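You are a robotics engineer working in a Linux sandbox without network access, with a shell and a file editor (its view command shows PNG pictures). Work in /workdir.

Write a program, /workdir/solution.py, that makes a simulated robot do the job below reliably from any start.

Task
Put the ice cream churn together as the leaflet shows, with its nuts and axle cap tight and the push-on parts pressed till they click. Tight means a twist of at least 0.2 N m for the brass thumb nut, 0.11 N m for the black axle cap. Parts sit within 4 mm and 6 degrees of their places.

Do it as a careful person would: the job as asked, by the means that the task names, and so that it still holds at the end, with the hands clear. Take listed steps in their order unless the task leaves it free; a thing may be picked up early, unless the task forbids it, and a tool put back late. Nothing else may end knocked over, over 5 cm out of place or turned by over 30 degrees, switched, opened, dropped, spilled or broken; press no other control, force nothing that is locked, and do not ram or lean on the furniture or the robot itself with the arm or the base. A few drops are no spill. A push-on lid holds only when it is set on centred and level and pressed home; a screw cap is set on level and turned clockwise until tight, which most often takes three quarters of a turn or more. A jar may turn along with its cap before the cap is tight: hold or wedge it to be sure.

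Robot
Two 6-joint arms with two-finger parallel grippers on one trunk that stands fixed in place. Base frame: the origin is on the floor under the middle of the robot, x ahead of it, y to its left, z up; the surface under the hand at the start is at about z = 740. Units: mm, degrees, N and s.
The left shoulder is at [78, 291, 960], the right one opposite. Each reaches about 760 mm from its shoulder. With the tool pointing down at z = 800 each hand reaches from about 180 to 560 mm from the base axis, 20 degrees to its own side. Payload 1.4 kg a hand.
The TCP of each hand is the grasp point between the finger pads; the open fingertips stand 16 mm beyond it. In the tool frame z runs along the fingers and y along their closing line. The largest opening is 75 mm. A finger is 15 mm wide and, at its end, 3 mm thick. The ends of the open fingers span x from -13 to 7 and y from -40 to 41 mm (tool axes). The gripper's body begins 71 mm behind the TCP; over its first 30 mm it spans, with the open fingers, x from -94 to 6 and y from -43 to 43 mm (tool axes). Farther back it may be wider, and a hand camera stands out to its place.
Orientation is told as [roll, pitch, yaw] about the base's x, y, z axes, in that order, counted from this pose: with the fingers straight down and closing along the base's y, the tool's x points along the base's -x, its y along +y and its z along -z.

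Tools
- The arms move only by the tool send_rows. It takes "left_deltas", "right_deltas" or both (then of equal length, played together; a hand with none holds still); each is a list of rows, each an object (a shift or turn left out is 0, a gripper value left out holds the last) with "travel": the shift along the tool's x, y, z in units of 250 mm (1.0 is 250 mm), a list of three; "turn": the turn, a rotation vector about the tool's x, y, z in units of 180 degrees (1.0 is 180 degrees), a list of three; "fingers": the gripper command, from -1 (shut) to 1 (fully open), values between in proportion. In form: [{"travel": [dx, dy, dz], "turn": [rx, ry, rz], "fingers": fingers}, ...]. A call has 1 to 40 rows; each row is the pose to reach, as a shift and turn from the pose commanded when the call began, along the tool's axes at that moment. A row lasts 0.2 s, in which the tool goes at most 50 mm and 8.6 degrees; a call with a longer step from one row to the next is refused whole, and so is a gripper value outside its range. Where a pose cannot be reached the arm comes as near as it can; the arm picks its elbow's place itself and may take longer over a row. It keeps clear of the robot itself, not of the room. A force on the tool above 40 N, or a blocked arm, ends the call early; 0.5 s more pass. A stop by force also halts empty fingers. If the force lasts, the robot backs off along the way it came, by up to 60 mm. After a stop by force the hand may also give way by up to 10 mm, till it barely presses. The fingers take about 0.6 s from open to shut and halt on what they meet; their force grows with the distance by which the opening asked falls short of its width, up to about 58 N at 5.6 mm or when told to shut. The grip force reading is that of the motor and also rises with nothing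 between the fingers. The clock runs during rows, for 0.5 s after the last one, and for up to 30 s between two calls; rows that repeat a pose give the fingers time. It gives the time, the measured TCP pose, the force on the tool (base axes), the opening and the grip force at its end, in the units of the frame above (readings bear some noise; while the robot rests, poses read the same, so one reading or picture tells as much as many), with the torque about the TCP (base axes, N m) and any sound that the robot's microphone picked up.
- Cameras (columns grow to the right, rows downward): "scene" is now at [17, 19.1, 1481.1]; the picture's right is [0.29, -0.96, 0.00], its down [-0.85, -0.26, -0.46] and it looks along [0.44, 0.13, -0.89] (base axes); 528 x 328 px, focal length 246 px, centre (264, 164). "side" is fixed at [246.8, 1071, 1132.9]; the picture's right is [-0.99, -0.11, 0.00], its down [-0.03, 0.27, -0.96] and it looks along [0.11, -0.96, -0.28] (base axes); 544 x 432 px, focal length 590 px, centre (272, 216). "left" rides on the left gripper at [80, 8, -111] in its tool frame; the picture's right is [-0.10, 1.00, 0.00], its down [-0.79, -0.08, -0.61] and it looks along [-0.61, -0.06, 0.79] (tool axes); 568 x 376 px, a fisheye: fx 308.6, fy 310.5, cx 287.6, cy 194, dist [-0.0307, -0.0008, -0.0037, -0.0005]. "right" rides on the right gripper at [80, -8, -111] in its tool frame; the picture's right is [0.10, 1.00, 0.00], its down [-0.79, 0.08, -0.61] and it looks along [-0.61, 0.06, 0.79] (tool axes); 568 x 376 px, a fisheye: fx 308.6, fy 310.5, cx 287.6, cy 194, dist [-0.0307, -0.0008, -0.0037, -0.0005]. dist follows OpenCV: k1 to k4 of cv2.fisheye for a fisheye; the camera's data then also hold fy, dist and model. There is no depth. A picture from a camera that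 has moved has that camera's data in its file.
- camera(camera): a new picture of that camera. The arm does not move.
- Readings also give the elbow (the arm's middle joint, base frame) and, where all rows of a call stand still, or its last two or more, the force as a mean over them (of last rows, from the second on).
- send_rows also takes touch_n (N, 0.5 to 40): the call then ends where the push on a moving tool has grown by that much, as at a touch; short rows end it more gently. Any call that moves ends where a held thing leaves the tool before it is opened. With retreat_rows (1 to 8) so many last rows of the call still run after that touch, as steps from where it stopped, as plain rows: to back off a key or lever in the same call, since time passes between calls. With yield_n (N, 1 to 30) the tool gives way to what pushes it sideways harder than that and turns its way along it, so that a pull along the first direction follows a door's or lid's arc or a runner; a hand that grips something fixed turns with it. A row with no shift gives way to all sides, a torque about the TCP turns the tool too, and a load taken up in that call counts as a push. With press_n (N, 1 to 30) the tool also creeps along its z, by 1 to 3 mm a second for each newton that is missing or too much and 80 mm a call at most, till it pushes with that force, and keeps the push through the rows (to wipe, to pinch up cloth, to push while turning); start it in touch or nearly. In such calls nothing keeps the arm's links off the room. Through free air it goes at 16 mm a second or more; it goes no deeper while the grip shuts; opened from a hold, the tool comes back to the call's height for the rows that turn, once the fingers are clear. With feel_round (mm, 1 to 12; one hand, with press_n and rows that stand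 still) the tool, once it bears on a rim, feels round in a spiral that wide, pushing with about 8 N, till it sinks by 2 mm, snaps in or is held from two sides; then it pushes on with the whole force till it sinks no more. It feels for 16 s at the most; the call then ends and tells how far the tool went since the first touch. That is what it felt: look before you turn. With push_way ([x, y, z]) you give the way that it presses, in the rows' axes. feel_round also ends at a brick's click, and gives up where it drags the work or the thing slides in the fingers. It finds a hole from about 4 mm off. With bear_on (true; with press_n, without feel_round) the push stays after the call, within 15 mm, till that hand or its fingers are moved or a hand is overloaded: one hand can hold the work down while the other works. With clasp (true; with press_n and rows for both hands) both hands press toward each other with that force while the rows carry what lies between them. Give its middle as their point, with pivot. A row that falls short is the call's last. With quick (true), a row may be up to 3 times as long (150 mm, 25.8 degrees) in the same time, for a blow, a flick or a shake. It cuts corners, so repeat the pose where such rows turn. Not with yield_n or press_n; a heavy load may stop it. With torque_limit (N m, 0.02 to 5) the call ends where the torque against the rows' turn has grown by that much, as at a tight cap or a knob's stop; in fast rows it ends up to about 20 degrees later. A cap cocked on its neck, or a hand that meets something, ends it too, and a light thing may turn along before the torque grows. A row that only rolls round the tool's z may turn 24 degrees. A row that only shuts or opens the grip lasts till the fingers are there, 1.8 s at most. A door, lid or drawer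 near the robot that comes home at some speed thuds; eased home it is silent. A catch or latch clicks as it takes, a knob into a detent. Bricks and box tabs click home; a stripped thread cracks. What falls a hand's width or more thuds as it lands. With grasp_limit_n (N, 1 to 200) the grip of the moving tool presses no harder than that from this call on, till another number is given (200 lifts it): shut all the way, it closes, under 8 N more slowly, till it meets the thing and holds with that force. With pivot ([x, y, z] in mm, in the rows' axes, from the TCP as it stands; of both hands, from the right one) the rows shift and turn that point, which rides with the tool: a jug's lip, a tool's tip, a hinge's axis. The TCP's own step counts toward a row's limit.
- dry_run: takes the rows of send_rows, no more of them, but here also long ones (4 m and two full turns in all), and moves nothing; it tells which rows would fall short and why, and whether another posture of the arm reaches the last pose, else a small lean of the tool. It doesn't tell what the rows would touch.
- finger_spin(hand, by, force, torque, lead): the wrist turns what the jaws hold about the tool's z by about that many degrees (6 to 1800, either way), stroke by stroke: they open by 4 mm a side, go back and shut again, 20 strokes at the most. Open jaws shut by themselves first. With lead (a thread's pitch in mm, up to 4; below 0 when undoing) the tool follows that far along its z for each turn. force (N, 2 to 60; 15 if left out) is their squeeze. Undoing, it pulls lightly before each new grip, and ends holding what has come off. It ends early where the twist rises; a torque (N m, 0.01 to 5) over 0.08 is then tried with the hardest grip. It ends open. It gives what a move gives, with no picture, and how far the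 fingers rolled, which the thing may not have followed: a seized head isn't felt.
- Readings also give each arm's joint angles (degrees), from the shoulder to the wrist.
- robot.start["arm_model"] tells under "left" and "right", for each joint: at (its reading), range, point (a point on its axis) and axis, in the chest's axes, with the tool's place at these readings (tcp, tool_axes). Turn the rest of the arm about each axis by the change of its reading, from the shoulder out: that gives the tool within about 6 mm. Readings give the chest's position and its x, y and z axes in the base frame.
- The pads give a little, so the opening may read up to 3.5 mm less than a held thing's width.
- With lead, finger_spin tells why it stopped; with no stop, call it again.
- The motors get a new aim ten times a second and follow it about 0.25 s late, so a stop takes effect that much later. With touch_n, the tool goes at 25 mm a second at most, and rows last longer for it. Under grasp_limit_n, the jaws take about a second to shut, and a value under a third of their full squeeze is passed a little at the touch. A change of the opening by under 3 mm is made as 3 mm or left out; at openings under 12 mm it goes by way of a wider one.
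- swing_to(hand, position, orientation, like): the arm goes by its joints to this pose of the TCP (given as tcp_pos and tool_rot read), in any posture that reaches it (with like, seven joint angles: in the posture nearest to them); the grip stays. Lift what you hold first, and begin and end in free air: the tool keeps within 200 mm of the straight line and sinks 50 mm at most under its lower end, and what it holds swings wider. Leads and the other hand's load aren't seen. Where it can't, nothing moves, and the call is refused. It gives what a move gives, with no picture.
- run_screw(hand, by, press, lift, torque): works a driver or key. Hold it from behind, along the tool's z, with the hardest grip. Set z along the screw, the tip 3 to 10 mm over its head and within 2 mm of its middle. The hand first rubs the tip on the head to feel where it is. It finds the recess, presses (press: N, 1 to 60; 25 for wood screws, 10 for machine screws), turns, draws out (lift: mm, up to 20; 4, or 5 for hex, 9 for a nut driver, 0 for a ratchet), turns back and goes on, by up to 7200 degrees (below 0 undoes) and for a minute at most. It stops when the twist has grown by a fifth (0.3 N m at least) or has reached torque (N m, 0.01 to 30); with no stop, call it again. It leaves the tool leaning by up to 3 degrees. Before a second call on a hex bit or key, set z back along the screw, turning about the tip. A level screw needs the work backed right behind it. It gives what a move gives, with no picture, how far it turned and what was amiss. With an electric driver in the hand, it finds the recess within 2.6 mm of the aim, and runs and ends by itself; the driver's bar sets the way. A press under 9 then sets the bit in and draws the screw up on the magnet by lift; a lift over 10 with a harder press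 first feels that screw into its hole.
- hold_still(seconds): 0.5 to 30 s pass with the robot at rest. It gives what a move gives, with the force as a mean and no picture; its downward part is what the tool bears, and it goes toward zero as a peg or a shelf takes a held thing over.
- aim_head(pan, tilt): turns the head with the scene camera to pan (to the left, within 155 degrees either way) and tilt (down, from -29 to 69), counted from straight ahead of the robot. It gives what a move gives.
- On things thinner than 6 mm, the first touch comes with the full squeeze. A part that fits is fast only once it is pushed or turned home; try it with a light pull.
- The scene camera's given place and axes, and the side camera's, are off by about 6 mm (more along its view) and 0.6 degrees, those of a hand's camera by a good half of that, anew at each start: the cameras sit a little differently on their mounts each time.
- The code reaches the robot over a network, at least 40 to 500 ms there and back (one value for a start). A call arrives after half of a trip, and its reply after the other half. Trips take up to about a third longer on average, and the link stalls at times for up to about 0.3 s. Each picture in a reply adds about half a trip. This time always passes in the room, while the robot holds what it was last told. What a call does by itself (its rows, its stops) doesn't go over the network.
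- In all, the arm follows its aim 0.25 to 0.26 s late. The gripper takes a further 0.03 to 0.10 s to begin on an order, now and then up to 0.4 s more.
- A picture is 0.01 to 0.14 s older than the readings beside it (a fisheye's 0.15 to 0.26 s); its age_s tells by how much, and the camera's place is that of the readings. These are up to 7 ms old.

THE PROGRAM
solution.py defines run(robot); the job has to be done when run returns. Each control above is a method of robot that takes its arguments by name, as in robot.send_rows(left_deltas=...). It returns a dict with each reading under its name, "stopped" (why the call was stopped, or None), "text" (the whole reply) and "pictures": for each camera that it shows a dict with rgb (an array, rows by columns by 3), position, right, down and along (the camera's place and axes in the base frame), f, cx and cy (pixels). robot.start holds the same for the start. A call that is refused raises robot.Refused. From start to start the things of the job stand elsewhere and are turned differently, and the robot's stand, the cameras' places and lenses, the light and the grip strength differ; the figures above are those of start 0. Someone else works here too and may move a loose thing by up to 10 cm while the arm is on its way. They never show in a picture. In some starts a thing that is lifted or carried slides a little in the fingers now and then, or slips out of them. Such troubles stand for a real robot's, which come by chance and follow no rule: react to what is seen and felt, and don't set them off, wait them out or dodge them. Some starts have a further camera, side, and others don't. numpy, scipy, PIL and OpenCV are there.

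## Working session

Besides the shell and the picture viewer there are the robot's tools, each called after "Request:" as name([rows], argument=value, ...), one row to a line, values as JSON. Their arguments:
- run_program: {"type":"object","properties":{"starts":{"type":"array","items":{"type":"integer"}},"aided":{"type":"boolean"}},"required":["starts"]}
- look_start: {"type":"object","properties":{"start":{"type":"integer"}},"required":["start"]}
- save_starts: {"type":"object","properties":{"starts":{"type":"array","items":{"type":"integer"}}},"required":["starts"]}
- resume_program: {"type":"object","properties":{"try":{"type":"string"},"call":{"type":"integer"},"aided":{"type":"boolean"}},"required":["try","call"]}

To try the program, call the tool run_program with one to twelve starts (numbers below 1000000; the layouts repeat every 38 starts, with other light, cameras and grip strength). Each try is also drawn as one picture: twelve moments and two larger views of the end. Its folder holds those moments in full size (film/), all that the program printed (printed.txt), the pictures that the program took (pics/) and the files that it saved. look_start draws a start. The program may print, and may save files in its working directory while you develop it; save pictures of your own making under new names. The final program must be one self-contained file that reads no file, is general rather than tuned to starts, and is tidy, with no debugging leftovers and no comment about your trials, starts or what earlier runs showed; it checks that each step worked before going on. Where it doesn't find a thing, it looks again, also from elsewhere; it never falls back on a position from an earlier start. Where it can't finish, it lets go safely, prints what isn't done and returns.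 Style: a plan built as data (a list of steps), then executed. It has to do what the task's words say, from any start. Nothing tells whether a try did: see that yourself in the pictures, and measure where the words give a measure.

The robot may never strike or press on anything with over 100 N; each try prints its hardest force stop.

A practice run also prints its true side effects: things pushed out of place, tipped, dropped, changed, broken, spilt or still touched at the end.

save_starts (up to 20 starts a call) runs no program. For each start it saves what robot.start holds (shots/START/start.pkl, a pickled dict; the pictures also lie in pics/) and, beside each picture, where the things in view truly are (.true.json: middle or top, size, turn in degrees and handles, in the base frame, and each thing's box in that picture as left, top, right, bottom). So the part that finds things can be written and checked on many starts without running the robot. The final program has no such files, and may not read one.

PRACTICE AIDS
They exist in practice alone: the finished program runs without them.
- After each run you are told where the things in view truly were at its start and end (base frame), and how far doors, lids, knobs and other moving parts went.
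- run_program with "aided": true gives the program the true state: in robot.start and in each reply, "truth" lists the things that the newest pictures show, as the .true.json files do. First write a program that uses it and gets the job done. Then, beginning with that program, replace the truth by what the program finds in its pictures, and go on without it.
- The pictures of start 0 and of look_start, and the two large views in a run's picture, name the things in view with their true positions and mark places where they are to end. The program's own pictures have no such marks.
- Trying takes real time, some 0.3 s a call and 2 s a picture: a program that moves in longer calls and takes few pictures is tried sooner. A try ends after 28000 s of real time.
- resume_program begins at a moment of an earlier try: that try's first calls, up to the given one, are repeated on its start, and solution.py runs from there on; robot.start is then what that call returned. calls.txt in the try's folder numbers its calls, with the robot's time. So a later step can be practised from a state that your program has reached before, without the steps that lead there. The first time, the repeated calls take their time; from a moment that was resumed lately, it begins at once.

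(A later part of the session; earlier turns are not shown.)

```bash
cd /workdir; ls -la . src dev; wc -l src/*.py; cat build.py; cat dev/hooks.py
```

```text
.:
total 124
drwxr-xr-x 10 agent agent  4096 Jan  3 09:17 .
drwxr-xr-x 22 root  root   4096 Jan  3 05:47 ..
-rw-r--r--  1 agent agent   354 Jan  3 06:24 build.py
drwxr-xr-x  2 agent agent  4096 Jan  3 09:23 dev
-rw-r--r--  1 agent agent  1141 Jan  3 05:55 mont.py
drwxr-xr-x  2 agent agent  4096 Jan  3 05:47 pics
drwxr-xr-x 47 agent agent  4096 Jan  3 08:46 runs
drwxr-xr-x 40 agent agent  4096 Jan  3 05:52 shots
-rw-r--r--  1 agent agent 72091 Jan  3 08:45 solution.py
drwxr-xr-x  2 agent agent  4096 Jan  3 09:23 src
drwxr-xr-x  2 agent agent  4096 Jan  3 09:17 src_old1
drwxr-xr-x  3 agent agent  4096 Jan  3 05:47 start0
-rw-r--r--  1 agent agent   688 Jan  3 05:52 tools_truth.py
drwxr-xr-x  2 agent agent  4096 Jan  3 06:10 v

dev:
total 320
drwxr-xr-x  2 agent agent  4096 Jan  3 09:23 .
drwxr-xr-x 10 agent agent  4096 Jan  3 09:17 ..
-rw-r--r--  1 agent agent  1807 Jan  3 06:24 a_geom0.py
-rw-r--r--  1 agent agent  4581 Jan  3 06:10 ba.py
-rw-r--r--  1 agent agent  1865 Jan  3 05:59 base0.py
-rw-r--r--  1 agent agent  4811 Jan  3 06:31 cal008.pkl
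-rw-r--r--  1 agent agent  5078 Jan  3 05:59 collect1.py
-rw-r--r--  1 agent agent  1810 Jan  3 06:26 collect2.py
-rw-r--r--  1 agent agent 63703 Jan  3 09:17 core.py
-rw-r--r--  1 agent agent   804 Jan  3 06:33 crops.py
-rw-r--r--  1 agent agent  2155 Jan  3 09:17 e1.py
-rw-r--r--  1 agent agent  6092 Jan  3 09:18 e2.py
-rw-r--r--  1 agent agent  1301 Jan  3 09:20 e3.py
-rw-r--r--  1 agent agent  1917 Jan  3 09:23 e4.py
-rw-r--r--  1 agent agent  2311 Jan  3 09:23 e5.py
-rw-r--r--  1 agent agent   266 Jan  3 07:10 ed.py
-rw-r--r--  1 agent agent  2255 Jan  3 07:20 fits.py
-rw-r--r--  1 agent agent  2881 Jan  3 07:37 hooks.py
-rw-r--r--  1 agent agent  1338 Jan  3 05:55 kin0.py
-rw-r--r--  1 agent agent  1443 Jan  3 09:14 lay.py
-rw-r--r--  1 agent agent  3610 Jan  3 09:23 off.py
-rw-r--r--  1 agent agent  1076 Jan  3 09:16 offh.py
-rw-r--r--  1 agent agent  2962 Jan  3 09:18 p1.py
-rw-r--r--  1 agent agent   859 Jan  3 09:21 p2.py
-rw-r--r--  1 agent agent   712 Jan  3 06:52 plays.py
-rw-r--r--  1 agent agent  1106 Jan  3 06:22 plot.py
-rw-r--r--  1 agent agent   562 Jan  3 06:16 rect.py
-rw-r--r--  1 agent agent   249 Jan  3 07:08 said.py
-rw-r--r--  1 agent agent  3201 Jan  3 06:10 shapes0.py
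-rw-r--r--  1 agent agent  3461 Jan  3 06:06 t1.py
-rw-r--r--  1 agent agent  1971 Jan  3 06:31 t10.py
-rw-r--r--  1 agent agent  1784 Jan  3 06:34 t11.py
-rw-r--r--  1 agent agent   398 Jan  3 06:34 t12.py
-rw-r--r--  1 agent agent   297 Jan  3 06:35 t13.py
-rw-r--r--  1 agent agent   950 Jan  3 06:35 t14.py
-rw-r--r--  1 agent agent   577 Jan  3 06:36 t15.py
-rw-r--r--  1 agent agent  1164 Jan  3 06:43 t16.py
-rw-r--r--  1 agent agent  1063 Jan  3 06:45 t17.py
-rw-r--r--  1 agent agent   644 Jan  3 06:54 t18.py
-rw-r--r--  1 agent agent   467 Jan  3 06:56 t19.py
-rw-r--r--  1 agent agent  1530 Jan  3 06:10 t2.py
-rw-r--r--  1 agent agent   989 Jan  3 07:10 t20.py
-rw-r--r--  1 agent agent   411 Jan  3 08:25 t21.py
-rw-r--r--  1 agent agent   825 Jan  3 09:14 t22.py
-rw-r--r--  1 agent agent   476 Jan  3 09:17 t23.py
-rw-r--r--  1 agent agent   549 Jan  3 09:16 t24.py
-rw-r--r--  1 agent agent  1089 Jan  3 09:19 t25.py
-rw-r--r--  1 agent agent  1301 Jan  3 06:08 t3.py
-rw-r--r--  1 agent agent  3708 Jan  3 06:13 t4.py
-rw-r--r--  1 agent agent   412 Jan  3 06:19 t5.py
-rw-r--r--  1 agent agent   790 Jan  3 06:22 t6.py
-rw-r--r--  1 agent agent   376 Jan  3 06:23 t7.py
-rw-r--r--  1 agent agent   290 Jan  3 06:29 t8.py
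-rw-r--r--  1 agent agent  1815 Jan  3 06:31 t9.py
-rw-r--r--  1 agent agent  2140 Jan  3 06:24 views.py
-rw-r--r--  1 agent agent  5911 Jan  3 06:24 vis0.py
-rw-r--r--  1 agent agent  5524 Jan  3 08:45 x1.py
-rw-r--r--  1 agent agent  1092 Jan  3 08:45 x2.py
-rw-r--r--  1 agent agent   936 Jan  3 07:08 x3.py

src:
total 120
drwxr-xr-x  2 agent agent 4096 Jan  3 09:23 .
drwxr-xr-x 10 agent agent 4096 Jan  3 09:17 ..
-rw-r--r--  1 agent agent 3026 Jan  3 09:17 a_geom.py
-rw-r--r--  1 agent agent 4340 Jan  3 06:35 b_kin.py
-rw-r--r--  1 agent agent 6827 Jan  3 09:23 c_view.py
-rw-r--r--  1 agent agent 8939 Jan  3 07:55 d_shape.py
-rw-r--r--  1 agent agent 8379 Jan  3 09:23 e_fit.py
-rw-r--r--  1 agent agent 9968 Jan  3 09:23 f_find.py
-rw-r--r--  1 agent agent 8469 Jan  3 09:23 g_arm.py
-rw-r--r--  1 agent agent 6892 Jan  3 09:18 h_room.py
-rw-r--r--  1 agent agent 2008 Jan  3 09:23 i_survey.py
-rw-r--r--  1 agent agent 9329 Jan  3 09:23 j_grasp.py
-rw-r--r--  1 agent agent 7680 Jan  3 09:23 k_handle.py
-rw-r--r--  1 agent agent 7682 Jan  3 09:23 l_mount.py
-rw-r--r--  1 agent agent 3819 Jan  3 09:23 m_plan.py
  125 src/a_geom.py
   97 src/b_kin.py
  133 src/c_view.py
  196 src/d_shape.py
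  151 src/e_fit.py
  184 src/f_find.py
  168 src/g_arm.py
  130 src/h_room.py
   39 src/i_survey.py
  190 src/j_grasp.py
  180 src/k_handle.py
  171 src/l_mount.py
  103 src/m_plan.py
 1867 total
import glob,sys
def text(): return ''.join(open(f).read() for f in sorted(glob.glob('/workdir/src/[a-z]_*.py')))
if __name__=='__main__':
    t=text()
    open('/workdir/dev/core.py','w').write(t)
    if len(sys.argv)>1:
        for f in sys.argv[1:]:
            if f!='final': t+='\n\n'+open(f).read()
        open('/workdir/solution.py','w').write(t)
import pickle,os,sys,time,io
np.set_printoptions(precision=2,suppress=True,linewidth=200,legacy='1.25')
cv2.setNumThreads(0)
class Spy:
    def __init__(s,robot): s.r=robot; s.n=0; s.start=robot.start; s.Refused=robot.Refused; s.truth=robot.start.get('truth')
    def __getattr__(s,k):
        f=getattr(s.r,k)
        def g(**kw):
            r=f(**kw); s.n+=1
            if r.get('truth'): s.truth=r['truth']
            return r
        return g
_G=globals()
class _P(pickle.Pickler):
    def persistent_id(s,o):
        if isinstance(o,Spy): return ('robot',)
        if isinstance(o,type) and _G.get(o.__name__) is o: return ('g',o.__name__)
        if isinstance(o,Shape): return ('shape',[k for k,v in SHAPES.items() if v is o][0])
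def save(name,room):
    room.calls=room.arms[0].robot.n
    with open(name+'.pkl','wb') as f: _P(f).dump(room)
    print('SAVED',name,'call',room.calls)
def restore(path,robot):
    class U(pickle.Unpickler):
        def persistent_load(s,p): return robot if p[0]=='robot' else _G[p[1]] if p[0]=='g' else SHAPES[p[1]]
    room=U(open(path,'rb')).load()
    if robot: robot.n=room.calls
    return room
_play=Arm.play
def _logplay(s,aims,**kw):
    try: return _play(s,aims,**kw)
    finally:
        r=s.reply
        with open('plays.pkl','ab') as f: pickle.dump(dict(n=s.robot.n,h=s.name,rows=len(aims),aim=s.aim,q=s.q,tool=s.tool,by=[sys._getframe(i).f_code.co_name for i in (1,2,3,4)],opening=s.opening,force=r[s.name+'_contact_force'],moment=r[s.name+'_moment'],text=r['text'],lags=s.lags.copy()),f)
Arm.play=_logplay
_look=Arm.look
def _loglook(s):
    v=_look(s); v.n=s.robot.n; v.truth=s.robot.truth; return v
Arm.look=_loglook
_adjust=adjust
def adjust(views,things,reaches,others=(),arms=(),**kw):
    r=_adjust(views,things,reaches,others,arms,**kw)
    by=sys._getframe(1).f_code.co_name
    if by!='search' and hasattr(views[0],'n') and not _G.get('OFFLINE'):
        with open('fits.pkl','ab') as f: pickle.dump(dict(by=by,views=[dict(n=v.n,h=v.arm.name,q=v.q,swing=v.swing,opening=v.opening,nudge=v.nudge,truth=v.truth,cal=(v.arm.calibration.given_mount,v.arm.calibration.errors)) for v in views],things=[dict(kind=t.kind,pose=t.pose,holder=t.holder and t.holder.name,fit=t in things,match=t.match,prior=(t.expected,t.spread,t.frame)) for t in dict.fromkeys([*things,*others])]),f)
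    return r
def truth(robot,*words):
    for t in robot.truth or []:
        if any(t['name'].endswith(w) for w in words): print('   T',t['name'],t['centre'],t['yaw'],t['tilt'],t['foot_top_z'])
def sync(room,run,n):
    f=open(f'/workdir/runs/{run}/plays.pkl','rb'); robot=room.arms[0].robot; robot.n=n
    try:
        while 1:
            e=pickle.load(f)
            for a in room.arms:
                if e['n']<=n and e['h']==a.name: a.aim=e['aim']; a.lags=e['lags']
    except EOFError: pass
    for a in room.arms: a.read(robot.start)
```

```bash
cd /workdir; cat src/a_geom.py src/b_kin.py src/c_view.py
```

```text
import contextlib
import itertools
from dataclasses import dataclass, field
from functools import cache, cached_property

import cv2
import numpy as np
from scipy.spatial.transform import Rotation


# ---------------------------------------------------------------- poses
# Lengths are in mm and angles in degrees. A pose is a 4 x 4 matrix; all
# helpers also take stacks of them.

X, Y, UP = np.eye(3)
TABLE, BOARD = 740.0, 748.0


def turn(vector):
    """Rotation matrix of a rotation vector."""
    vector = np.asarray(vector, float)
    flat = Rotation.from_rotvec(np.radians(vector.reshape(-1, 3))).as_matrix()
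    return flat.reshape(vector.shape[:-1] + (3, 3))


def turn_vector(matrix):
    flat = Rotation.from_matrix(matrix.reshape(-1, 3, 3)).as_rotvec(degrees=True)
    return flat.reshape(matrix.shape[:-1])


def pose(position=(0, 0, 0), rotation=np.eye(3)):
    position = np.asarray(position, float)
    out = np.zeros(np.broadcast_shapes(position.shape[:-1], rotation.shape[:-2]) + (4, 4))
    out[..., :3, :3], out[..., :3, 3], out[..., 3, 3] = rotation, position, 1
    return out


def plane_turn(i, j, degrees):
    a = np.radians(degrees)
    out = np.zeros(np.shape(a) + (4, 4)) + np.eye(4)
    out[..., i, i] = out[..., j, j] = np.cos(a)
    out[..., j, i], out[..., i, j] = np.sin(a), -np.sin(a)
    return out


def rx(degrees):
    return plane_turn(1, 2, degrees)


def ry(degrees):
    return plane_turn(2, 0, degrees)


def rz(degrees):
    return plane_turn(0, 1, degrees)


def at(x=0.0, y=0.0, z=0.0):
    return pose(np.stack(np.broadcast_arrays(x, y, z), -1))


def origin(t):
    return t[..., :3, 3]


def axis(t, i=2):
    return t[..., :3, i]


def inv(t):
    back = np.swapaxes(t[..., :3, :3], -1, -2)
    return pose(-(back @ t[..., :3, 3:])[..., 0], back)


def rotate(t, vectors):
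    return np.asarray(vectors) @ np.swapaxes(t[..., :3, :3], -1, -2)


def apply(t, points):
    """One point, or rows of points, carried by each pose."""
    return rotate(t, points) + (origin(t) if np.ndim(points) == 1 else origin(t)[..., None, :])


def twist(v):
    """Pose of a shift and a rotation vector."""
    v = np.asarray(v, float)
    return pose(v[..., :3], turn(v[..., 3:]))


def untwist(t):
    return np.concatenate([origin(t), turn_vector(t[..., :3, :3])], -1)


def norm(v):
    return np.sqrt(dot(v, v))


def dot(a, b):
    return np.einsum("...i,...i", a, b)


def unit(v):
    return v / np.maximum(norm(v), 1e-9)[..., None]


def wrap(degrees, period=360.0):
    return (degrees + period / 2) % period - period / 2


def heading(v):
    return np.degrees(np.arctan2(v[..., 1], v[..., 0]))


def angle(a, b):
    return np.degrees(np.arccos(np.clip(dot(unit(a), unit(b)), -1, 1)))


def level(t):
    """The upright pose with the same origin and heading."""
    return pose(origin(t)) @ rz(heading(axis(t, 0)))


def grid(*values):
    """All combinations of the values, one flat array for each argument."""
    return [g.ravel() for g in np.meshgrid(*values, indexing="ij")]


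# ---------------------------------------------------------------- the arms' geometry

SIDES = {"left": 1, "right": -1}
JOINT_RANGE = np.array([[-100, 100], [-40, 118], [24, 160], [-88, 88], [2, 178], [-118, 118.0]])
WRIST_TO_TCP = np.array([44.0, 0.0, 166.3])


def links(side, q):
    """Poses of the six joints and of the tool."""
    q = np.moveaxis(np.asarray(q, float), -1, 0)
    steps = [at(60, 300 * side, 960) @ rz(-side * q[0]), at(20) @ ry(q[1]), at(z=264) @ ry(q[2]),
             at(-60, 0, 245) @ ry(q[3]), at(z=74) @ rx(-side * (q[4] - 90)), rz(-side * q[5]),
             pose(WRIST_TO_TCP)]
    return list(itertools.accumulate(steps, np.matmul))


def joints_for(side, tool):
    """Joint angles of a tool pose; NaN where it is too far away."""
    wrist = apply(tool, -WRIST_TO_TCP) - [60, 300 * side, 960]
    swing = heading(wrist)
    m = rz(-swing) @ tool
    pitch = np.arctan2(m[..., 0, 2], m[..., 2, 2]) % (2 * np.pi)
    out = norm(wrist[..., :2]) - 20 - 74 * np.sin(pitch)
    up = wrist[..., 2] - 74 * np.cos(pitch)
    forearm = np.hypot(60, 245)
    cosine = (out ** 2 + up ** 2 - 264 ** 2 - forearm ** 2) / (2 * 264 * forearm)
    bend = np.arccos(np.where(abs(cosine) <= 1, cosine, np.nan))
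    q2 = np.arctan2(out, up) - np.arctan2(forearm * np.sin(bend), 264 + forearm * np.cos(bend))
    q3 = bend + np.arctan2(60, 245)
    q5 = np.pi / 2 + side * np.arcsin(np.clip(m[..., 1, 2], -1, 1))
    q6 = -side * np.arctan2(m[..., 1, 0], m[..., 1, 1])
    return np.degrees(np.stack([np.radians(-side * swing), q2, q3, pitch - q2 - q3, q5, q6], -1))


def joint_margin(q):
    """Degrees to the nearest end of a joint's range; negative beyond it."""
    return np.nan_to_num(np.minimum(q - JOINT_RANGE[:, 0], JOINT_RANGE[:, 1] - q).min(-1), nan=-99.0)


def joint_axes(side, frames):
    return [sign * axis(f, i) for f, (sign, i)
            in zip(frames, [(-side, 2), (1, 1), (1, 1), (1, 1), (-side, 0), (-side, 2)])]


def joint_torques(side, frames, point, force, moment=np.zeros(3)):
    """What a force (N) at a point and a moment (N m) put on each joint."""
    return np.stack([dot(np.cross(point - origin(f), force) / 1000 + moment, a)
                     for f, a in zip(frames, joint_axes(side, frames))], -1)


def droop(side, q):
    """How far the links hang beyond what the motors read, by flex and play."""
    f = links(side, q)
    masses = [(1.2, (origin(f[1]) + origin(f[2])) / 2), (1.0, (origin(f[2]) + origin(f[3])) / 2),
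              (0.45, apply(f[3], 52 * UP)), (0.4, apply(f[4], 26 * UP)), (0.6, apply(f[5], 4 * X + 86 * UP))]
    load = sum(joint_torques(side, f, centre, -9.81 * mass * UP) * (np.arange(6) <= link)
               for link, (mass, centre) in enumerate(masses, 1))
    return load * [0, 0.035, 0, 0.3, 0.9, 0] + np.tanh(load / 0.03) * [0, 0, 0, 0.12, 0, 0]


class Calibration:
    """How one arm and its camera truly stand, given what the motors read.

    `errors` holds six numbers each for the stand, the joints' zeros and the camera's mount.
    """

    USUAL = np.r_[0, 0, 0, 0, -0.9, 0, np.zeros(12)]
    SPREAD = np.array([1.5, 1.5, 1.5, 0.15, 0.35, 0.05, 0.4, 0.7, 0.5, 4, 2.5, 2.5, 0.3, 0.3, 0.4, 0.15, 0.15, 0.15])
    READY = np.array([0, 5, 95, 80, 90, 0.0])
    SHOULDER_PLAY = 0.15

    def __init__(self, side, mount, errors=USUAL):
        self.side, self.given_mount, self.errors = side, mount, errors
        self.zeros = errors[6:12]
        self.mount = twist(errors[12:]) @ mount
        read, true = origin(links(side, [self.READY, self.READY + self.zeros])[-1])
        self.stand = pose(read) @ twist(errors[:6]) @ pose(-true)

    def changed(self, by):
        return Calibration(self.side, self.given_mount, self.errors + by)

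    def true_joints(self, q, swing=0):
        """`swing` is the sign of the shoulder's last move, which sets its play."""
        q = q + self.zeros - np.multiply.outer(swing * self.SHOULDER_PLAY, np.eye(6)[0])
        return q + droop(self.side, q)

    def tool(self, q, swing=0):
        return self.stand @ links(self.side, self.true_joints(q, swing))[-1]

    def rough_joints(self, tool):
        return joints_for(self.side, inv(self.stand) @ tool) - self.zeros

    def joints(self, tool, swing=0):
        q = self.rough_joints(tool)
        return 2 * q + self.zeros - self.true_joints(q, swing)


# ---------------------------------------------------------------- pictures

FINGER = np.array([(6, 27, -68), (6.44, 22.75, -50), (6.11, 7.51, -12.66), (5.95, 2.68, 14.87), (5.57, 0, 14.44),
                   (-4.81, 0, 14.58), (-14.82, 0, 4), (-25.07, 0.45, -8), (-46.41, 1.94, -32), (-80, 2, -70)])


def sample(image, pixels):
    flat = np.asarray(pixels, np.float32).reshape(-1, 2)
    rows = np.pad(flat, ((0, 512 - len(flat) % 512), (0, 0))).reshape(-1, 512, 2)
    out = cv2.remap(image, rows, None, cv2.INTER_LINEAR, borderMode=cv2.BORDER_CONSTANT)
    return out.reshape((-1,) + image.shape[2:])[:len(flat)].reshape(pixels.shape[:-1] + image.shape[2:])


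def grain(rgb, clear):
    """For each pixel: cosine and sine of twice the direction of its edge, if any, and whether it is clear."""
    u, v = (cv2.Sobel(rgb, cv2.CV_32F, i, 1 - i, scale=0.125) for i in (1, 0))
    uu, vv, uv = (cv2.transform(a * b, np.ones((1, 3))) * clear for a, b in ((u, u), (v, v), (u, v)))
    return cv2.merge([(vv - uu) / (uu + vv + 50), -2 * uv / (uu + vv + 50), np.float32(clear)])


class View:
    """A picture of a hand's fisheye camera, with the posture that it was taken in."""

    SCATTER = np.array([0.3, 0.3, 0.3, 0.07, 0.07, 0.07])

    def __init__(self, arm, picture):
        self.arm, self.q, self.swing, self.opening = arm, arm.q, arm.swing, arm.opening
        self.rgb = np.asarray(picture["rgb"], np.uint8)
        self.smooth = cv2.GaussianBlur(self.rgb, (0, 0), 0.6)
        self.focal = np.array([picture["f"], picture["fy"]], np.float32)
        self.centre = np.array([picture["cx"], picture["cy"]], np.float32)
        self.dist = [float(k) for k in picture["dist"]]
        camera = arm.calibration.tool(self.q, self.swing) @ arm.calibration.mount
        self.nudge, self.scatter = untwist(inv(camera) @ arm.drift @ camera), self.SCATTER
        self.place()

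    def place(self):
        """`nudge` is what this one picture lies off the calibrated arm."""
        self.camera = self.arm.calibration.tool(self.q, self.swing) @ self.arm.calibration.mount @ twist(self.nudge)
        self.tool = self.camera @ inv(self.arm.calibration.mount)

    @cached_property
    def clear(self):
        """1 where the picture shows the room, 0 on the gripper and the border."""
        mask = np.zeros(self.rgb.shape[:2], np.uint8)
        cv2.circle(mask, tuple(map(int, self.centre)), 315, 1, -1)
        mask[:3] = mask[-3:] = mask[:, :3] = mask[:, -3:] = 0
        finger = FINGER + self.opening / 2 * Y
        palm = np.array([(0, -45, -62), (0, 45, -62), (6, 66, -66), (-15, 66, -100), (-15, -66, -100), (6, -66, -66)])
        for corners in (finger, finger * [1, -1, 1], palm):
            points = np.linspace(corners, np.roll(corners, -1, 0), 6, axis=1).reshape(-1, 3)
            outline = [np.int32(self.project(apply(inv(self.arm.calibration.mount), points)).round())]
            cv2.polylines(cv2.fillPoly(mask, outline, 0), outline, True, 0, 6)
        return mask

    @cached_property
    def grain(self):
        """The picture's grain, blurred and at half size."""
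        return cv2.resize(cv2.GaussianBlur(grain(self.smooth, self.clear), (0, 0), 1), None, fx=0.5, fy=0.5)

    def bend(self, theta):
        k, t = self.dist, np.minimum(theta * theta, 2.5)
        return 1 + t * (k[0] + t * (k[1] + t * (k[2] + t * k[3])))

    def project(self, p):
        """Pixels of points given in the camera's frame."""
        r = np.hypot(p[..., 0], p[..., 1]) + 1e-6
        theta = np.arctan2(r, p[..., 2])
        return p[..., :2] * (theta * self.bend(theta) / r)[..., None] * self.focal + self.centre

    def rays(self, pixels):
        flat = (pixels - self.centre) / self.focal
        theta = norm(flat)
        for _ in range(4):
            theta = norm(flat) / self.bend(theta)
        return np.concatenate([unit(flat) * np.sin(theta)[..., None], np.cos(theta)[..., None]], -1)


def camera_slopes(arm, views):
    """How each view's camera moves, in its own frame, with each of the arm's errors."""
    q, swing = np.array([v.q for v in views]), np.array([v.swing for v in views])
    cameras = np.array([c.tool(q, swing) @ c.mount for c in
                        [arm.calibration] + [arm.calibration.changed(0.01 * e) for e in np.eye(18)]])
    mine = np.array([v.arm is arm for v in views])
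    return np.moveaxis(untwist(inv(cameras[0]) @ cameras[1:]), 0, -1) / 0.01 * mine[:, None, None]


def matched_rays(views):
    """Pairs of views and the rays along which both see the same detail."""
    sift, found = cv2.SIFT_create(500, contrastThreshold=0.025), []
    for view in views:
        keys, marks = sift.detectAndCompute(cv2.cvtColor(view.rgb, cv2.COLOR_RGB2GRAY), view.clear)
        found.append((np.array([k.pt for k in keys]) - 0.25, marks))
    pairs, rays = [], []
    for i, j in itertools.combinations(range(len(views)), 2):
        if min(len(found[i][0]), len(found[j][0])) > 1:
            for best, second in cv2.BFMatcher().knnMatch(found[i][1], found[j][1], k=2):
                a, b = found[i][0][best.queryIdx], found[j][0][best.trainIdx]
                if best.distance < 0.7 * second.distance and norm(a - b) > 8:
                    pairs.append((i, j))
                    rays.append((views[i].rays(a), views[j].rays(b)))
    return np.array(pairs), np.array(rays)


def calibrate_by_details(arms, views):
    """First calibration: rays to the same detail have to meet."""
    pairs, rays = matched_rays(views)

    def misses(cameras):
        way = (cameras[pairs][..., :3, :3] @ rays[..., None])[..., 0]
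        base = unit(origin(cameras)[pairs[:, 0]] - origin(cameras)[pairs[:, 1]])
        planes = np.cross(way, base[:, None])
        return np.degrees(dot(planes[:, 0], way[:, 1]) / norm(norm(planes)))

    spread = np.tile(Calibration.SPREAD, len(arms))
    for scale in np.geomspace(3, 0.15, 12):
        cameras = np.array([v.camera for v in views])
        slopes = np.concatenate([camera_slopes(arm, views) for arm in arms], -1)
        miss = misses(cameras)
        slope = np.array([misses(cameras @ twist(0.01 * s)) - miss for s in np.moveaxis(slopes, -1, 0)]).T / 0.01
        off = np.concatenate([arm.calibration.errors - Calibration.USUAL for arm in arms])
        step = np.zeros(len(off))
        for _ in range(4):
            weight = 0.3 / (scale ** 2 + (miss + slope @ step) ** 2) / (1 + ((miss + slope @ step) / scale / 3) ** 2)
            step = -np.linalg.solve(slope.T * weight @ slope + np.diag(spread ** -2),
                                    slope.T * weight @ miss + off / spread ** 2)
        for arm, change in zip(arms, step.reshape(len(arms), -1)):
            arm.calibration = arm.calibration.changed(change)
        for view in views:
            view.place()
    return len(miss), np.mean(abs(miss) < 0.3)
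```

```bash
cd /workdir; cat src/d_shape.py
```

```text
# ---------------------------------------------------------------- shapes

# A sharp rim shows from all sides, a soft one only against what lies behind it.
NONE, SHARP, SOFT = range(3)


class Shape:
    """A solid of upright tubes and blocks, with sample points on its edges."""

    def __init__(self, step):
        self.step, self.tubes, self.blocks = step, [], []
        self.edges, self.soft_edges, self.walls = np.zeros((0, 2, 3)), np.zeros((0, 2, 3)), np.zeros((0, 5))

    def spaced(self, length):
        count = max(1, int(length / self.step + 0.01))
        return (np.arange(count)[:, None] + 0.5) / count

    def lines(self, *corners):
        corners = np.array(corners, float)
        for a, b in zip(corners, corners[1:]):
            points = a + self.spaced(norm(b - a)) * (b - a)
            self.edges = np.r_[self.edges, np.stack([points, 0 * points + unit(b - a)], 1)]
        return self

    def ring(self, r, z, x=0, rim=SHARP):
        turns = rz(360 * self.spaced(max(2 * np.pi * r, 14 * self.step))[:, 0])
        points = np.stack([r * axis(turns, 0) + [x, 0, z], axis(turns, 1)], 1)
        if rim == SHARP:
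            self.edges = np.r_[self.edges, points]
        elif rim == SOFT:
            self.soft_edges = np.r_[self.soft_edges, points]
        return self

    def tube(self, r, z0, z1, x=0, bore=0, rims=(SHARP, SHARP)):
        """`r` and `bore` are radii, or pairs of them for foot and top."""
        r, bore = np.broadcast_to(r, 2), np.broadcast_to(bore, 2)
        self.tubes.append((x, z0, z1, r, bore))
        for radius, z, rim in zip([*r, *bore], (z0, z1) * 2, rims * 2):
            if radius:
                self.ring(radius, z, x, rim)
        t = self.spaced(z1 - z0)
        self.walls = np.r_[self.walls, [x, 0, z0, r[0], (r[1] - r[0]) / (z1 - z0)] + t * [0, 0, z1 - z0, r[1] - r[0], 0]]
        return self

    def block(self, *spans):
        low, high = np.sort(spans).T
        self.blocks.append(((low + high) / 2, (high - low) / 2))
        for a, b in itertools.combinations(itertools.product(*spans), 2):
            if np.not_equal(a, b).sum() == 1:
                self.lines(a, b)
        return self

    def finish(self):
        """Drops the edges where pieces merge, and scatters points through the solid."""
        points, along = self.edges[:, :1], self.edges[:, 1:]
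        around = np.radians(np.arange(5, 360, 15))[:, None]
        across = unit(np.cross(along, [0.3, 0.5, 0.8]))
        probes = points + 0.3 * (np.cos(around) * across + np.sin(around) * np.cross(along, across))
        filled = (self.distance(probes) < 0).mean(1)
        self.edges = self.edges[(abs(filled - 0.5) > 0.1) & (filled < 0.95)]
        self.hull = np.r_[self.edges[:, 0], self.soft_edges[:, 0],
                          *[self.walls[:, :3] + self.walls[:, 3:4] * way for way in (X, -X, Y, -Y)]]
        low, high = self.hull.min(0), self.hull.max(0)
        self.centre = (low + high) / 2
        self.radius = norm(self.hull - self.centre).max()
        cloud = np.random.default_rng(0).uniform(low, high, (6000, 3))
        self.core = cloud[self.distance(cloud) < -0.7]
        return self

    def distance(self, p):
        """Distance of points from the solid, negative inside."""
        gaps = [abs(p - centre) - half for centre, half in self.blocks]
        for x, z0, z1, r, bore in self.tubes:
            out, z = np.hypot(p[..., 0] - x, p[..., 1]), p[..., 2]
            wall = out - np.interp(z, (z0, z1), r)
            if bore[0]:
                wall = np.maximum(wall, np.interp(z, (z0, z1), bore) - out)
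            gaps.append(np.stack([wall, np.maximum(z0 - z, z - z1)], -1))
        return np.min([norm(np.maximum(g, 0)) + np.minimum(g.max(-1), 0) for g in gaps], 0)

    def hides(self, p, eye, skin=0.15):
        """Whether the solid stands between each point and the eye."""
        way, hidden = eye - p + 1e-6, np.zeros(len(p), bool)
        for centre, half in self.blocks:
            middle, span = (centre - p) / way, (half - skin) / abs(way)
            hidden |= np.maximum((middle - span).max(1), 0) < np.minimum((middle + span).min(1), 1)
        for x, z0, z1, r, bore in self.tubes:
            start = p - x * X
            ends = np.sort(np.clip(([[z0 + skin], [z1 - skin]] - p[:, 2]) / way[:, 2], 0, 1), 0)
            nearest = np.clip(-dot(start[:, :2], way[:, :2]) / dot(way[:, :2], way[:, :2]), *ends)
            stops = start + np.r_[ends, [nearest]][..., None] * way
            out, z = norm(stops[..., :2]), stops[..., 2]
            through = (out < np.interp(z, (z0, z1), bore) + skin).all(0)
            hidden |= (ends[0] < ends[1]) & (out < np.interp(z, (z0, z1), r) - skin).any(0) & ~through
        return hidden

    def outline(self, eye):
        """Points and directions of the edges and contours that the eye sees."""
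        middle, r, flare = self.walls[:, :3], self.walls[:, 3:4], self.walls[:, 4:]
        cosine = (r[:, 0] + flare[:, 0] * (eye - middle)[:, 2]) / (norm((eye - middle)[:, :2]) + 1e-6)
        soft = self.soft_edges[:, 0]
        found = [self.edges, self.soft_edges[self.distance(soft + unit(soft - eye)) > 0.01]]
        for sign in (-1, 1):
            out = axis(rz(heading(eye - middle) + sign * np.degrees(np.arccos(np.clip(cosine, -1, 1)))), 0)
            found.append(np.stack([middle + r * out, unit(flare * out + UP)], 1)[abs(cosine) < 0.95])
        found = np.concatenate(found)
        found = found[abs(dot(found[:, 1], unit(eye - found[:, 0]))) < 0.97]
        return found[~self.hides(found[:, 0], eye)].transpose(1, 0, 2)


def pail_shape():
    s = Shape(6).tube((70.3, 78), 0, 112.2, bore=(62.3, 69.8)).tube(66, 0, 10, rims=(NONE, NONE))
    s.tube(50.2, 10, 13.8, bore=44.3, rims=(NONE, SHARP))
    for z in (19.5, 29.5, 86, 96):
        s.ring(71.4 + 0.069 * z, z)
    s.step = 2.5
    for k in (-1, 1):
        s.block((k * 76.8, k * 102), (-14, 14), (125, 130)).block((k * 76.8, k * 81.8), (-14, 14), (85, 130))
        s.tube(4, 130, 150, k * 90, rims=(SHARP, NONE))
    s.finish().core = np.c_[*grid((-98, -82, 82, 98), (-10, -7, 7, 10), 127)]
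    return s


def dasher_shape():
    s = Shape(4)
    for reach, height in [((27.3, 37), (0, 71)), ((-37, -27.3), (0, 71)), ((-37, 37), (0, 8)), ((-37, 37), (61.7, 71))]:
        s.block(reach, (-2, 2), height).block((-2, 2), reach, height)
    s.tube(4, 0, 71, rims=(NONE, NONE)).step = 1.5
    return s.tube(7, 71, 88).tube(4, 88, 138.6, rims=(NONE, NONE)).finish()


def bridge_shape():
    s = Shape(3).block((-103, 103), (-16, 16), (0, 8)).block((-20, 64), (-27, 27), (8, 12))
    return s.tube(4, 12, 49.6, 36, rims=(SHARP, NONE)).finish().ring(4.7, 8, -90).ring(4.7, 8, 90).ring(5.8, 12)


def gear_shape(teeth, height, bore, hubs=()):
    pitch, corners = 0.9 * teeth, []
    for tooth in rz(np.arange(teeth) * 360 / teeth):
        corners += list(apply(tooth, [(pitch - 2, -1.9, height), (pitch + 1.7, -0.7, height),
                                      (pitch + 1.7, 0.7, height), (pitch - 2, 1.9, height)]))
    s = Shape(2).tube(pitch - 0.6, 0, height, bore=bore, rims=(NONE, NONE)).ring(bore, 0).ring(bore, height)
    s.walls[:, 3] = pitch + 1.5
    for r, z0, z1 in hubs:
        s.tube(r, z0, z1, bore=bore, rims=(NONE, SHARP))
    return s.finish().lines(*corners, corners[0])


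def cover_shape():
    s = Shape(3).block((-45, 45), (-30, 30), (0, 19)).finish()
    s.step = 1.5
    return s.ring(11.9, 19, 14)


def crank_shape():
    s = Shape(2.5).tube(14, 0, 10, bore=8.3).block((10, 55), (-6.6, 6.6), (0, 9.5)).tube(11, 0, 9.5, 60)
    return s.tube(3.8, 9.5, 24, 60, rims=(SHARP, NONE)).finish()


def grip_shape():
    s = Shape(2).tube(11, 0, 15, bore=4.5, rims=(SHARP, NONE)).tube((11, 12), 15, 30, rims=(NONE, SOFT))
    return s.tube((12, 8), 30, 36, rims=(NONE, SOFT)).tube((8, 1), 36, 38, rims=(NONE, NONE)).finish()


def leaflet_shape():
    s = Shape(100)
    for z in range(0, 270, 45):
        s.block((0.36 * z, 193), (-210, 210), (z, z + 45))
    return s.finish()


def finger_shape(opening):
    """The outline of both fingers as the hand's camera sees it."""
    s = Shape(2.5)
    for sign in (-1, 1):
        s.lines(*(FINGER[1:-1] + opening / 2 * Y) * [1, sign, 1])
    return s


SHAPES = {
    "leaflet": leaflet_shape(),
    "pail": pail_shape(),
    "can": Shape(4).tube(42, 0, 100, bore=39).tube(40, 0, 4, rims=(NONE, NONE)).finish(),
    "dasher": dasher_shape(),
    "lid": Shape(3).tube(45, 0, 8, rims=(NONE, SHARP)).tube(13, 8, 21.5, bore=4.9).finish(),
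    "bridge": bridge_shape(),
    "nut": Shape(2).tube(13.05, 0, 15, bore=4.2).finish(),
    "large gear": gear_shape(26, 10, 4.3, [(10.3, 10, 17), (7.5, 17, 28)]),
    "small gear": gear_shape(14, 10, 4.1),
    "cover": cover_shape(),
    "crank": crank_shape(),
    "grip": grip_shape(),
    "cap": Shape(2).tube(11.8, 0, 11.8, rims=(SOFT, SOFT)).tube((11.8, 4), 11.8, 15.5, rims=(NONE, SOFT)).finish(),
}
```

```bash
cd /workdir; cat src/e_fit.py
```

```text
# ---------------------------------------------------------------- fitting shapes to pictures

LOOSE = (8, 8, 5, 5, 5, 30)


def carry(t):
    """Matrix that tells a small shift and turn of the frame `t` in the frame around it."""
    r = t[:3, :3]
    return np.block([[r, np.radians(np.cross(origin(t), r.T).T)], [0 * r, r]])


def edge_offsets(view, pixels, normals, reach):
    """How far from each pixel the picture has an edge, along the normal, and how strong that is."""
    steps = np.arange(-reach - 1, reach + 1.01, 0.5)
    across = pixels[:, None] + steps[:, None] * normals[:, None]
    along = (normals[:, ::-1] * [-1.2, 1.2])[:, None]
    strips = sample(view.smooth, np.array([across - along, across, across + along])).astype(np.float32)
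    rise = norm((strips[:, :, 2:] - strips[:, :, :-2]).mean(0))
    slant = norm(strips[2] - strips[0])[:, 2:-2] / 2.4
    before, peak, after, steps = rise[:, :-2], rise[:, 1:-1], rise[:, 2:], steps[2:-2]
    merit = np.sqrt(peak) * np.exp(-1.4 * (steps / reach) ** 2) * ((peak > before) & (peak >= after) & (peak > 4 + slant))
    best = np.arange(len(pixels)), merit.argmax(1)
    shift = (before - after)[best] / np.minimum((before - 2 * peak + after)[best], -1e-6) / 4
    return np.where(merit[best] > 0, [steps[best[1]] + shift, peak[best]], 0)


def edge_terms(view, placed, points, directions, reach, masked=True):
    """For edge points of a thing that is `placed` in the camera's frame: how each moves with the
    thing, how far it is off the picture's edge (px), and how much it counts."""
    p = apply(placed, points)
    seen = sample(view.clear, view.project(p)) >= masked
    pixels = view.project(p[seen])
    slopes = (view.project(p[seen, None] + 0.01 * placed[:3, :3].T) - pixels[:, None]) / 0.01
    normals = unit((directions[seen, :, None] * slopes).sum(1))[:, ::-1] * [-1, 1]
    slopes = dot(slopes, normals[:, None])
    offsets, strength = edge_offsets(view, pixels, normals, reach)
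    scale = 0.15 + 0.25 * reach
    weights = strength ** 2 / (strength ** 2 + 100) / (scale ** 2 + offsets ** 2)
    return np.c_[slopes, np.radians(np.cross(points[seen], slopes))], offsets, weights


def calibrate_mount(arm, views):
    """Finds where the fingers truly stand before their camera."""
    points, directions = finger_shape(views[0].opening).edges.transpose(1, 0, 2)
    mount = arm.calibration.mount
    for reach in (24, 16, 10, 6, 4, 2, 2, 1.5):
        terms = [edge_terms(view, inv(mount), points, directions, reach, masked=False) for view in views]
        slopes, offsets, weights = map(np.concatenate, zip(*terms))
        normal = slopes.T * weights @ slopes + np.diag([0, 0, 0, 50, 50, 50])
        mount = twist(-np.linalg.solve(normal, slopes.T * weights @ offsets)) @ mount
    arm.calibration = Calibration(arm.side, mount)
    return np.median(abs(offsets))


class Thing:
    """A part and its pose: in the room, or in the tool frame of the arm that holds it.

    A held part is seen from one side only; it looks `farther` from the camera than it is.
    """

    def __init__(self, kind, place):
        self.kind, self.shape, self.pose, self.mounted = kind, SHAPES[kind], place, kind == "pail"
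        self.holder, self.hold, self.farther, self.match, self.sightings = None, None, 0.0, 0.0, 0
        self.expect(place, LOOSE)

    @property
    def middle(self):
        return apply(self.pose, self.shape.centre)

    def expect(self, place, spread, frame=np.eye(4)):
        """Tells the fits where it should be, and how far it may stray in a frame that is fixed to it."""
        self.expected, self.spread, self.frame = place, np.array(spread, float), frame

    def expect_at_rest(self, spread):
        """Expects it flat on the table or on a board, if it nearly is."""
        up = self.pose[2, :3]
        flat = np.sign(up[2]) * UP if abs(up[2]) > 0.7 else unit(up * [1, 1, 0])
        place = self.pose @ pose(self.shape.centre, turn(np.degrees(np.cross(flat, up)))) @ pose(-self.shape.centre)
        foot = apply(place, self.shape.hull)[:, 2].min() if flat[2] < 1 else place[2, 3]
        drop = min(TABLE - foot, BOARD - foot, key=abs)
        if angle(up, flat) * self.shape.radius < 100 and abs(drop) < 6:
            self.expect(at(z=drop) @ place, (8, 8, spread, spread, spread, 30), pose(rotation=place[:3, :3].T))
        else:
            self.expect(self.pose, LOOSE)

    def distance(self, points):
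        return self.shape.distance(apply(inv(self.pose), points))

    def seen_from(self, view):
        if not self.holder:
            return inv(view.camera) @ self.pose
        placed = inv(view.arm.calibration.mount) @ self.pose
        return pose(self.farther * unit(apply(placed, self.shape.centre))) @ placed

    def terms(self, view, others, reach):
        placed = self.seen_from(view)
        middle = apply(placed, self.shape.centre)
        if self.holder not in (None, view.arm) or middle[2] + self.shape.radius < 0.55 * norm(middle) \
                or norm(middle) > 450 + 2 * self.shape.radius:
            return np.zeros((0, 6)), np.zeros(0), np.zeros(0)
        points, directions = self.shape.outline(origin(inv(placed)))
        for other in others:
            if other is not self and other.holder in (None, view.arm) and other.kind != "cover":
                there = other.seen_from(view)
                centre = apply(there, other.shape.centre)
                if np.radians(angle(centre, middle)) < 1.2 * (other.shape.radius / norm(centre) + self.shape.radius / norm(middle)):
                    free = ~other.shape.hides(apply(inv(there) @ placed, points), origin(inv(there)))
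                    points, directions = points[free], directions[free]
        return edge_terms(view, placed, points, directions, reach)


def adjust(views, things, reaches, others=(), arms=(), steady=False):
    """Fits the things, and the calibration of `arms`, to the edges in the views. Each round looks
    for edges within its reach (px). Leaves in `match` the share of each thing's edges that were seen."""
    first_arm, first_view = 6 * len(things), 6 * len(things) + 18 * len(arms)
    size = first_view + 6 * len(views)
    for reach in reaches:
        normal, pull, tally = np.zeros((size, size)), np.zeros(size), np.zeros((len(things), 2))

        def add(rows, slopes, offsets, weights):
            normal[:] += rows.T @ (slopes.T * weights @ slopes) @ rows
            pull[:] += rows.T @ (slopes.T * weights @ offsets)

        for i, thing in enumerate(things):
            off = untwist(inv(thing.pose @ thing.frame) @ thing.expected @ thing.frame)
            add(np.eye(6, size, 6 * i), carry(inv(thing.frame)), off, 1 / (thing.spread ** 2 + off ** 2 / 6))
        for i, arm in enumerate(arms):
            add(np.eye(18, size, first_arm + 18 * i), np.eye(18),
                Calibration.USUAL - arm.calibration.errors, Calibration.SPREAD ** -2)
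        moves = np.concatenate([np.zeros((len(views), 6, first_arm)), *[camera_slopes(arm, views) for arm in arms],
                                np.eye(6 * len(views)).reshape(len(views), 6, -1)], -1)
        for j, view in enumerate(views):
            add(np.eye(6, size, first_view + 6 * j), np.eye(6), -view.nudge, view.scatter ** -2)
            for i, thing in enumerate(things):
                slopes, offsets, weights = thing.terms(view, others, reach)
                if len(offsets):
                    rows = np.eye(6, size, 6 * i) - (0 if thing.holder else carry(inv(thing.seen_from(view))) @ moves[j])
                    add(rows, slopes, offsets, weights / (1 + len(offsets) / 150))
                    tally[i] += (weights * (0.15 + 0.25 * reach) ** 2).sum(), len(offsets)
        step, free = np.zeros(size), first_view if steady else size
        step[:free] = np.linalg.solve(normal[:free, :free], pull[:free])
        for thing, change, (hits, count) in zip(things, step[:first_arm].reshape(-1, 6), tally):
            thing.pose, thing.match, thing.sightings = thing.pose @ twist(change), hits / (count + 10), count
        for arm, change in zip(arms, step[first_arm:first_view].reshape(-1, 18)):
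            arm.calibration = arm.calibration.changed(change)
        for view, change in zip(views, step[first_view:].reshape(-1, 6)):
            if not steady:
                view.nudge = view.nudge + change
                view.place()
```

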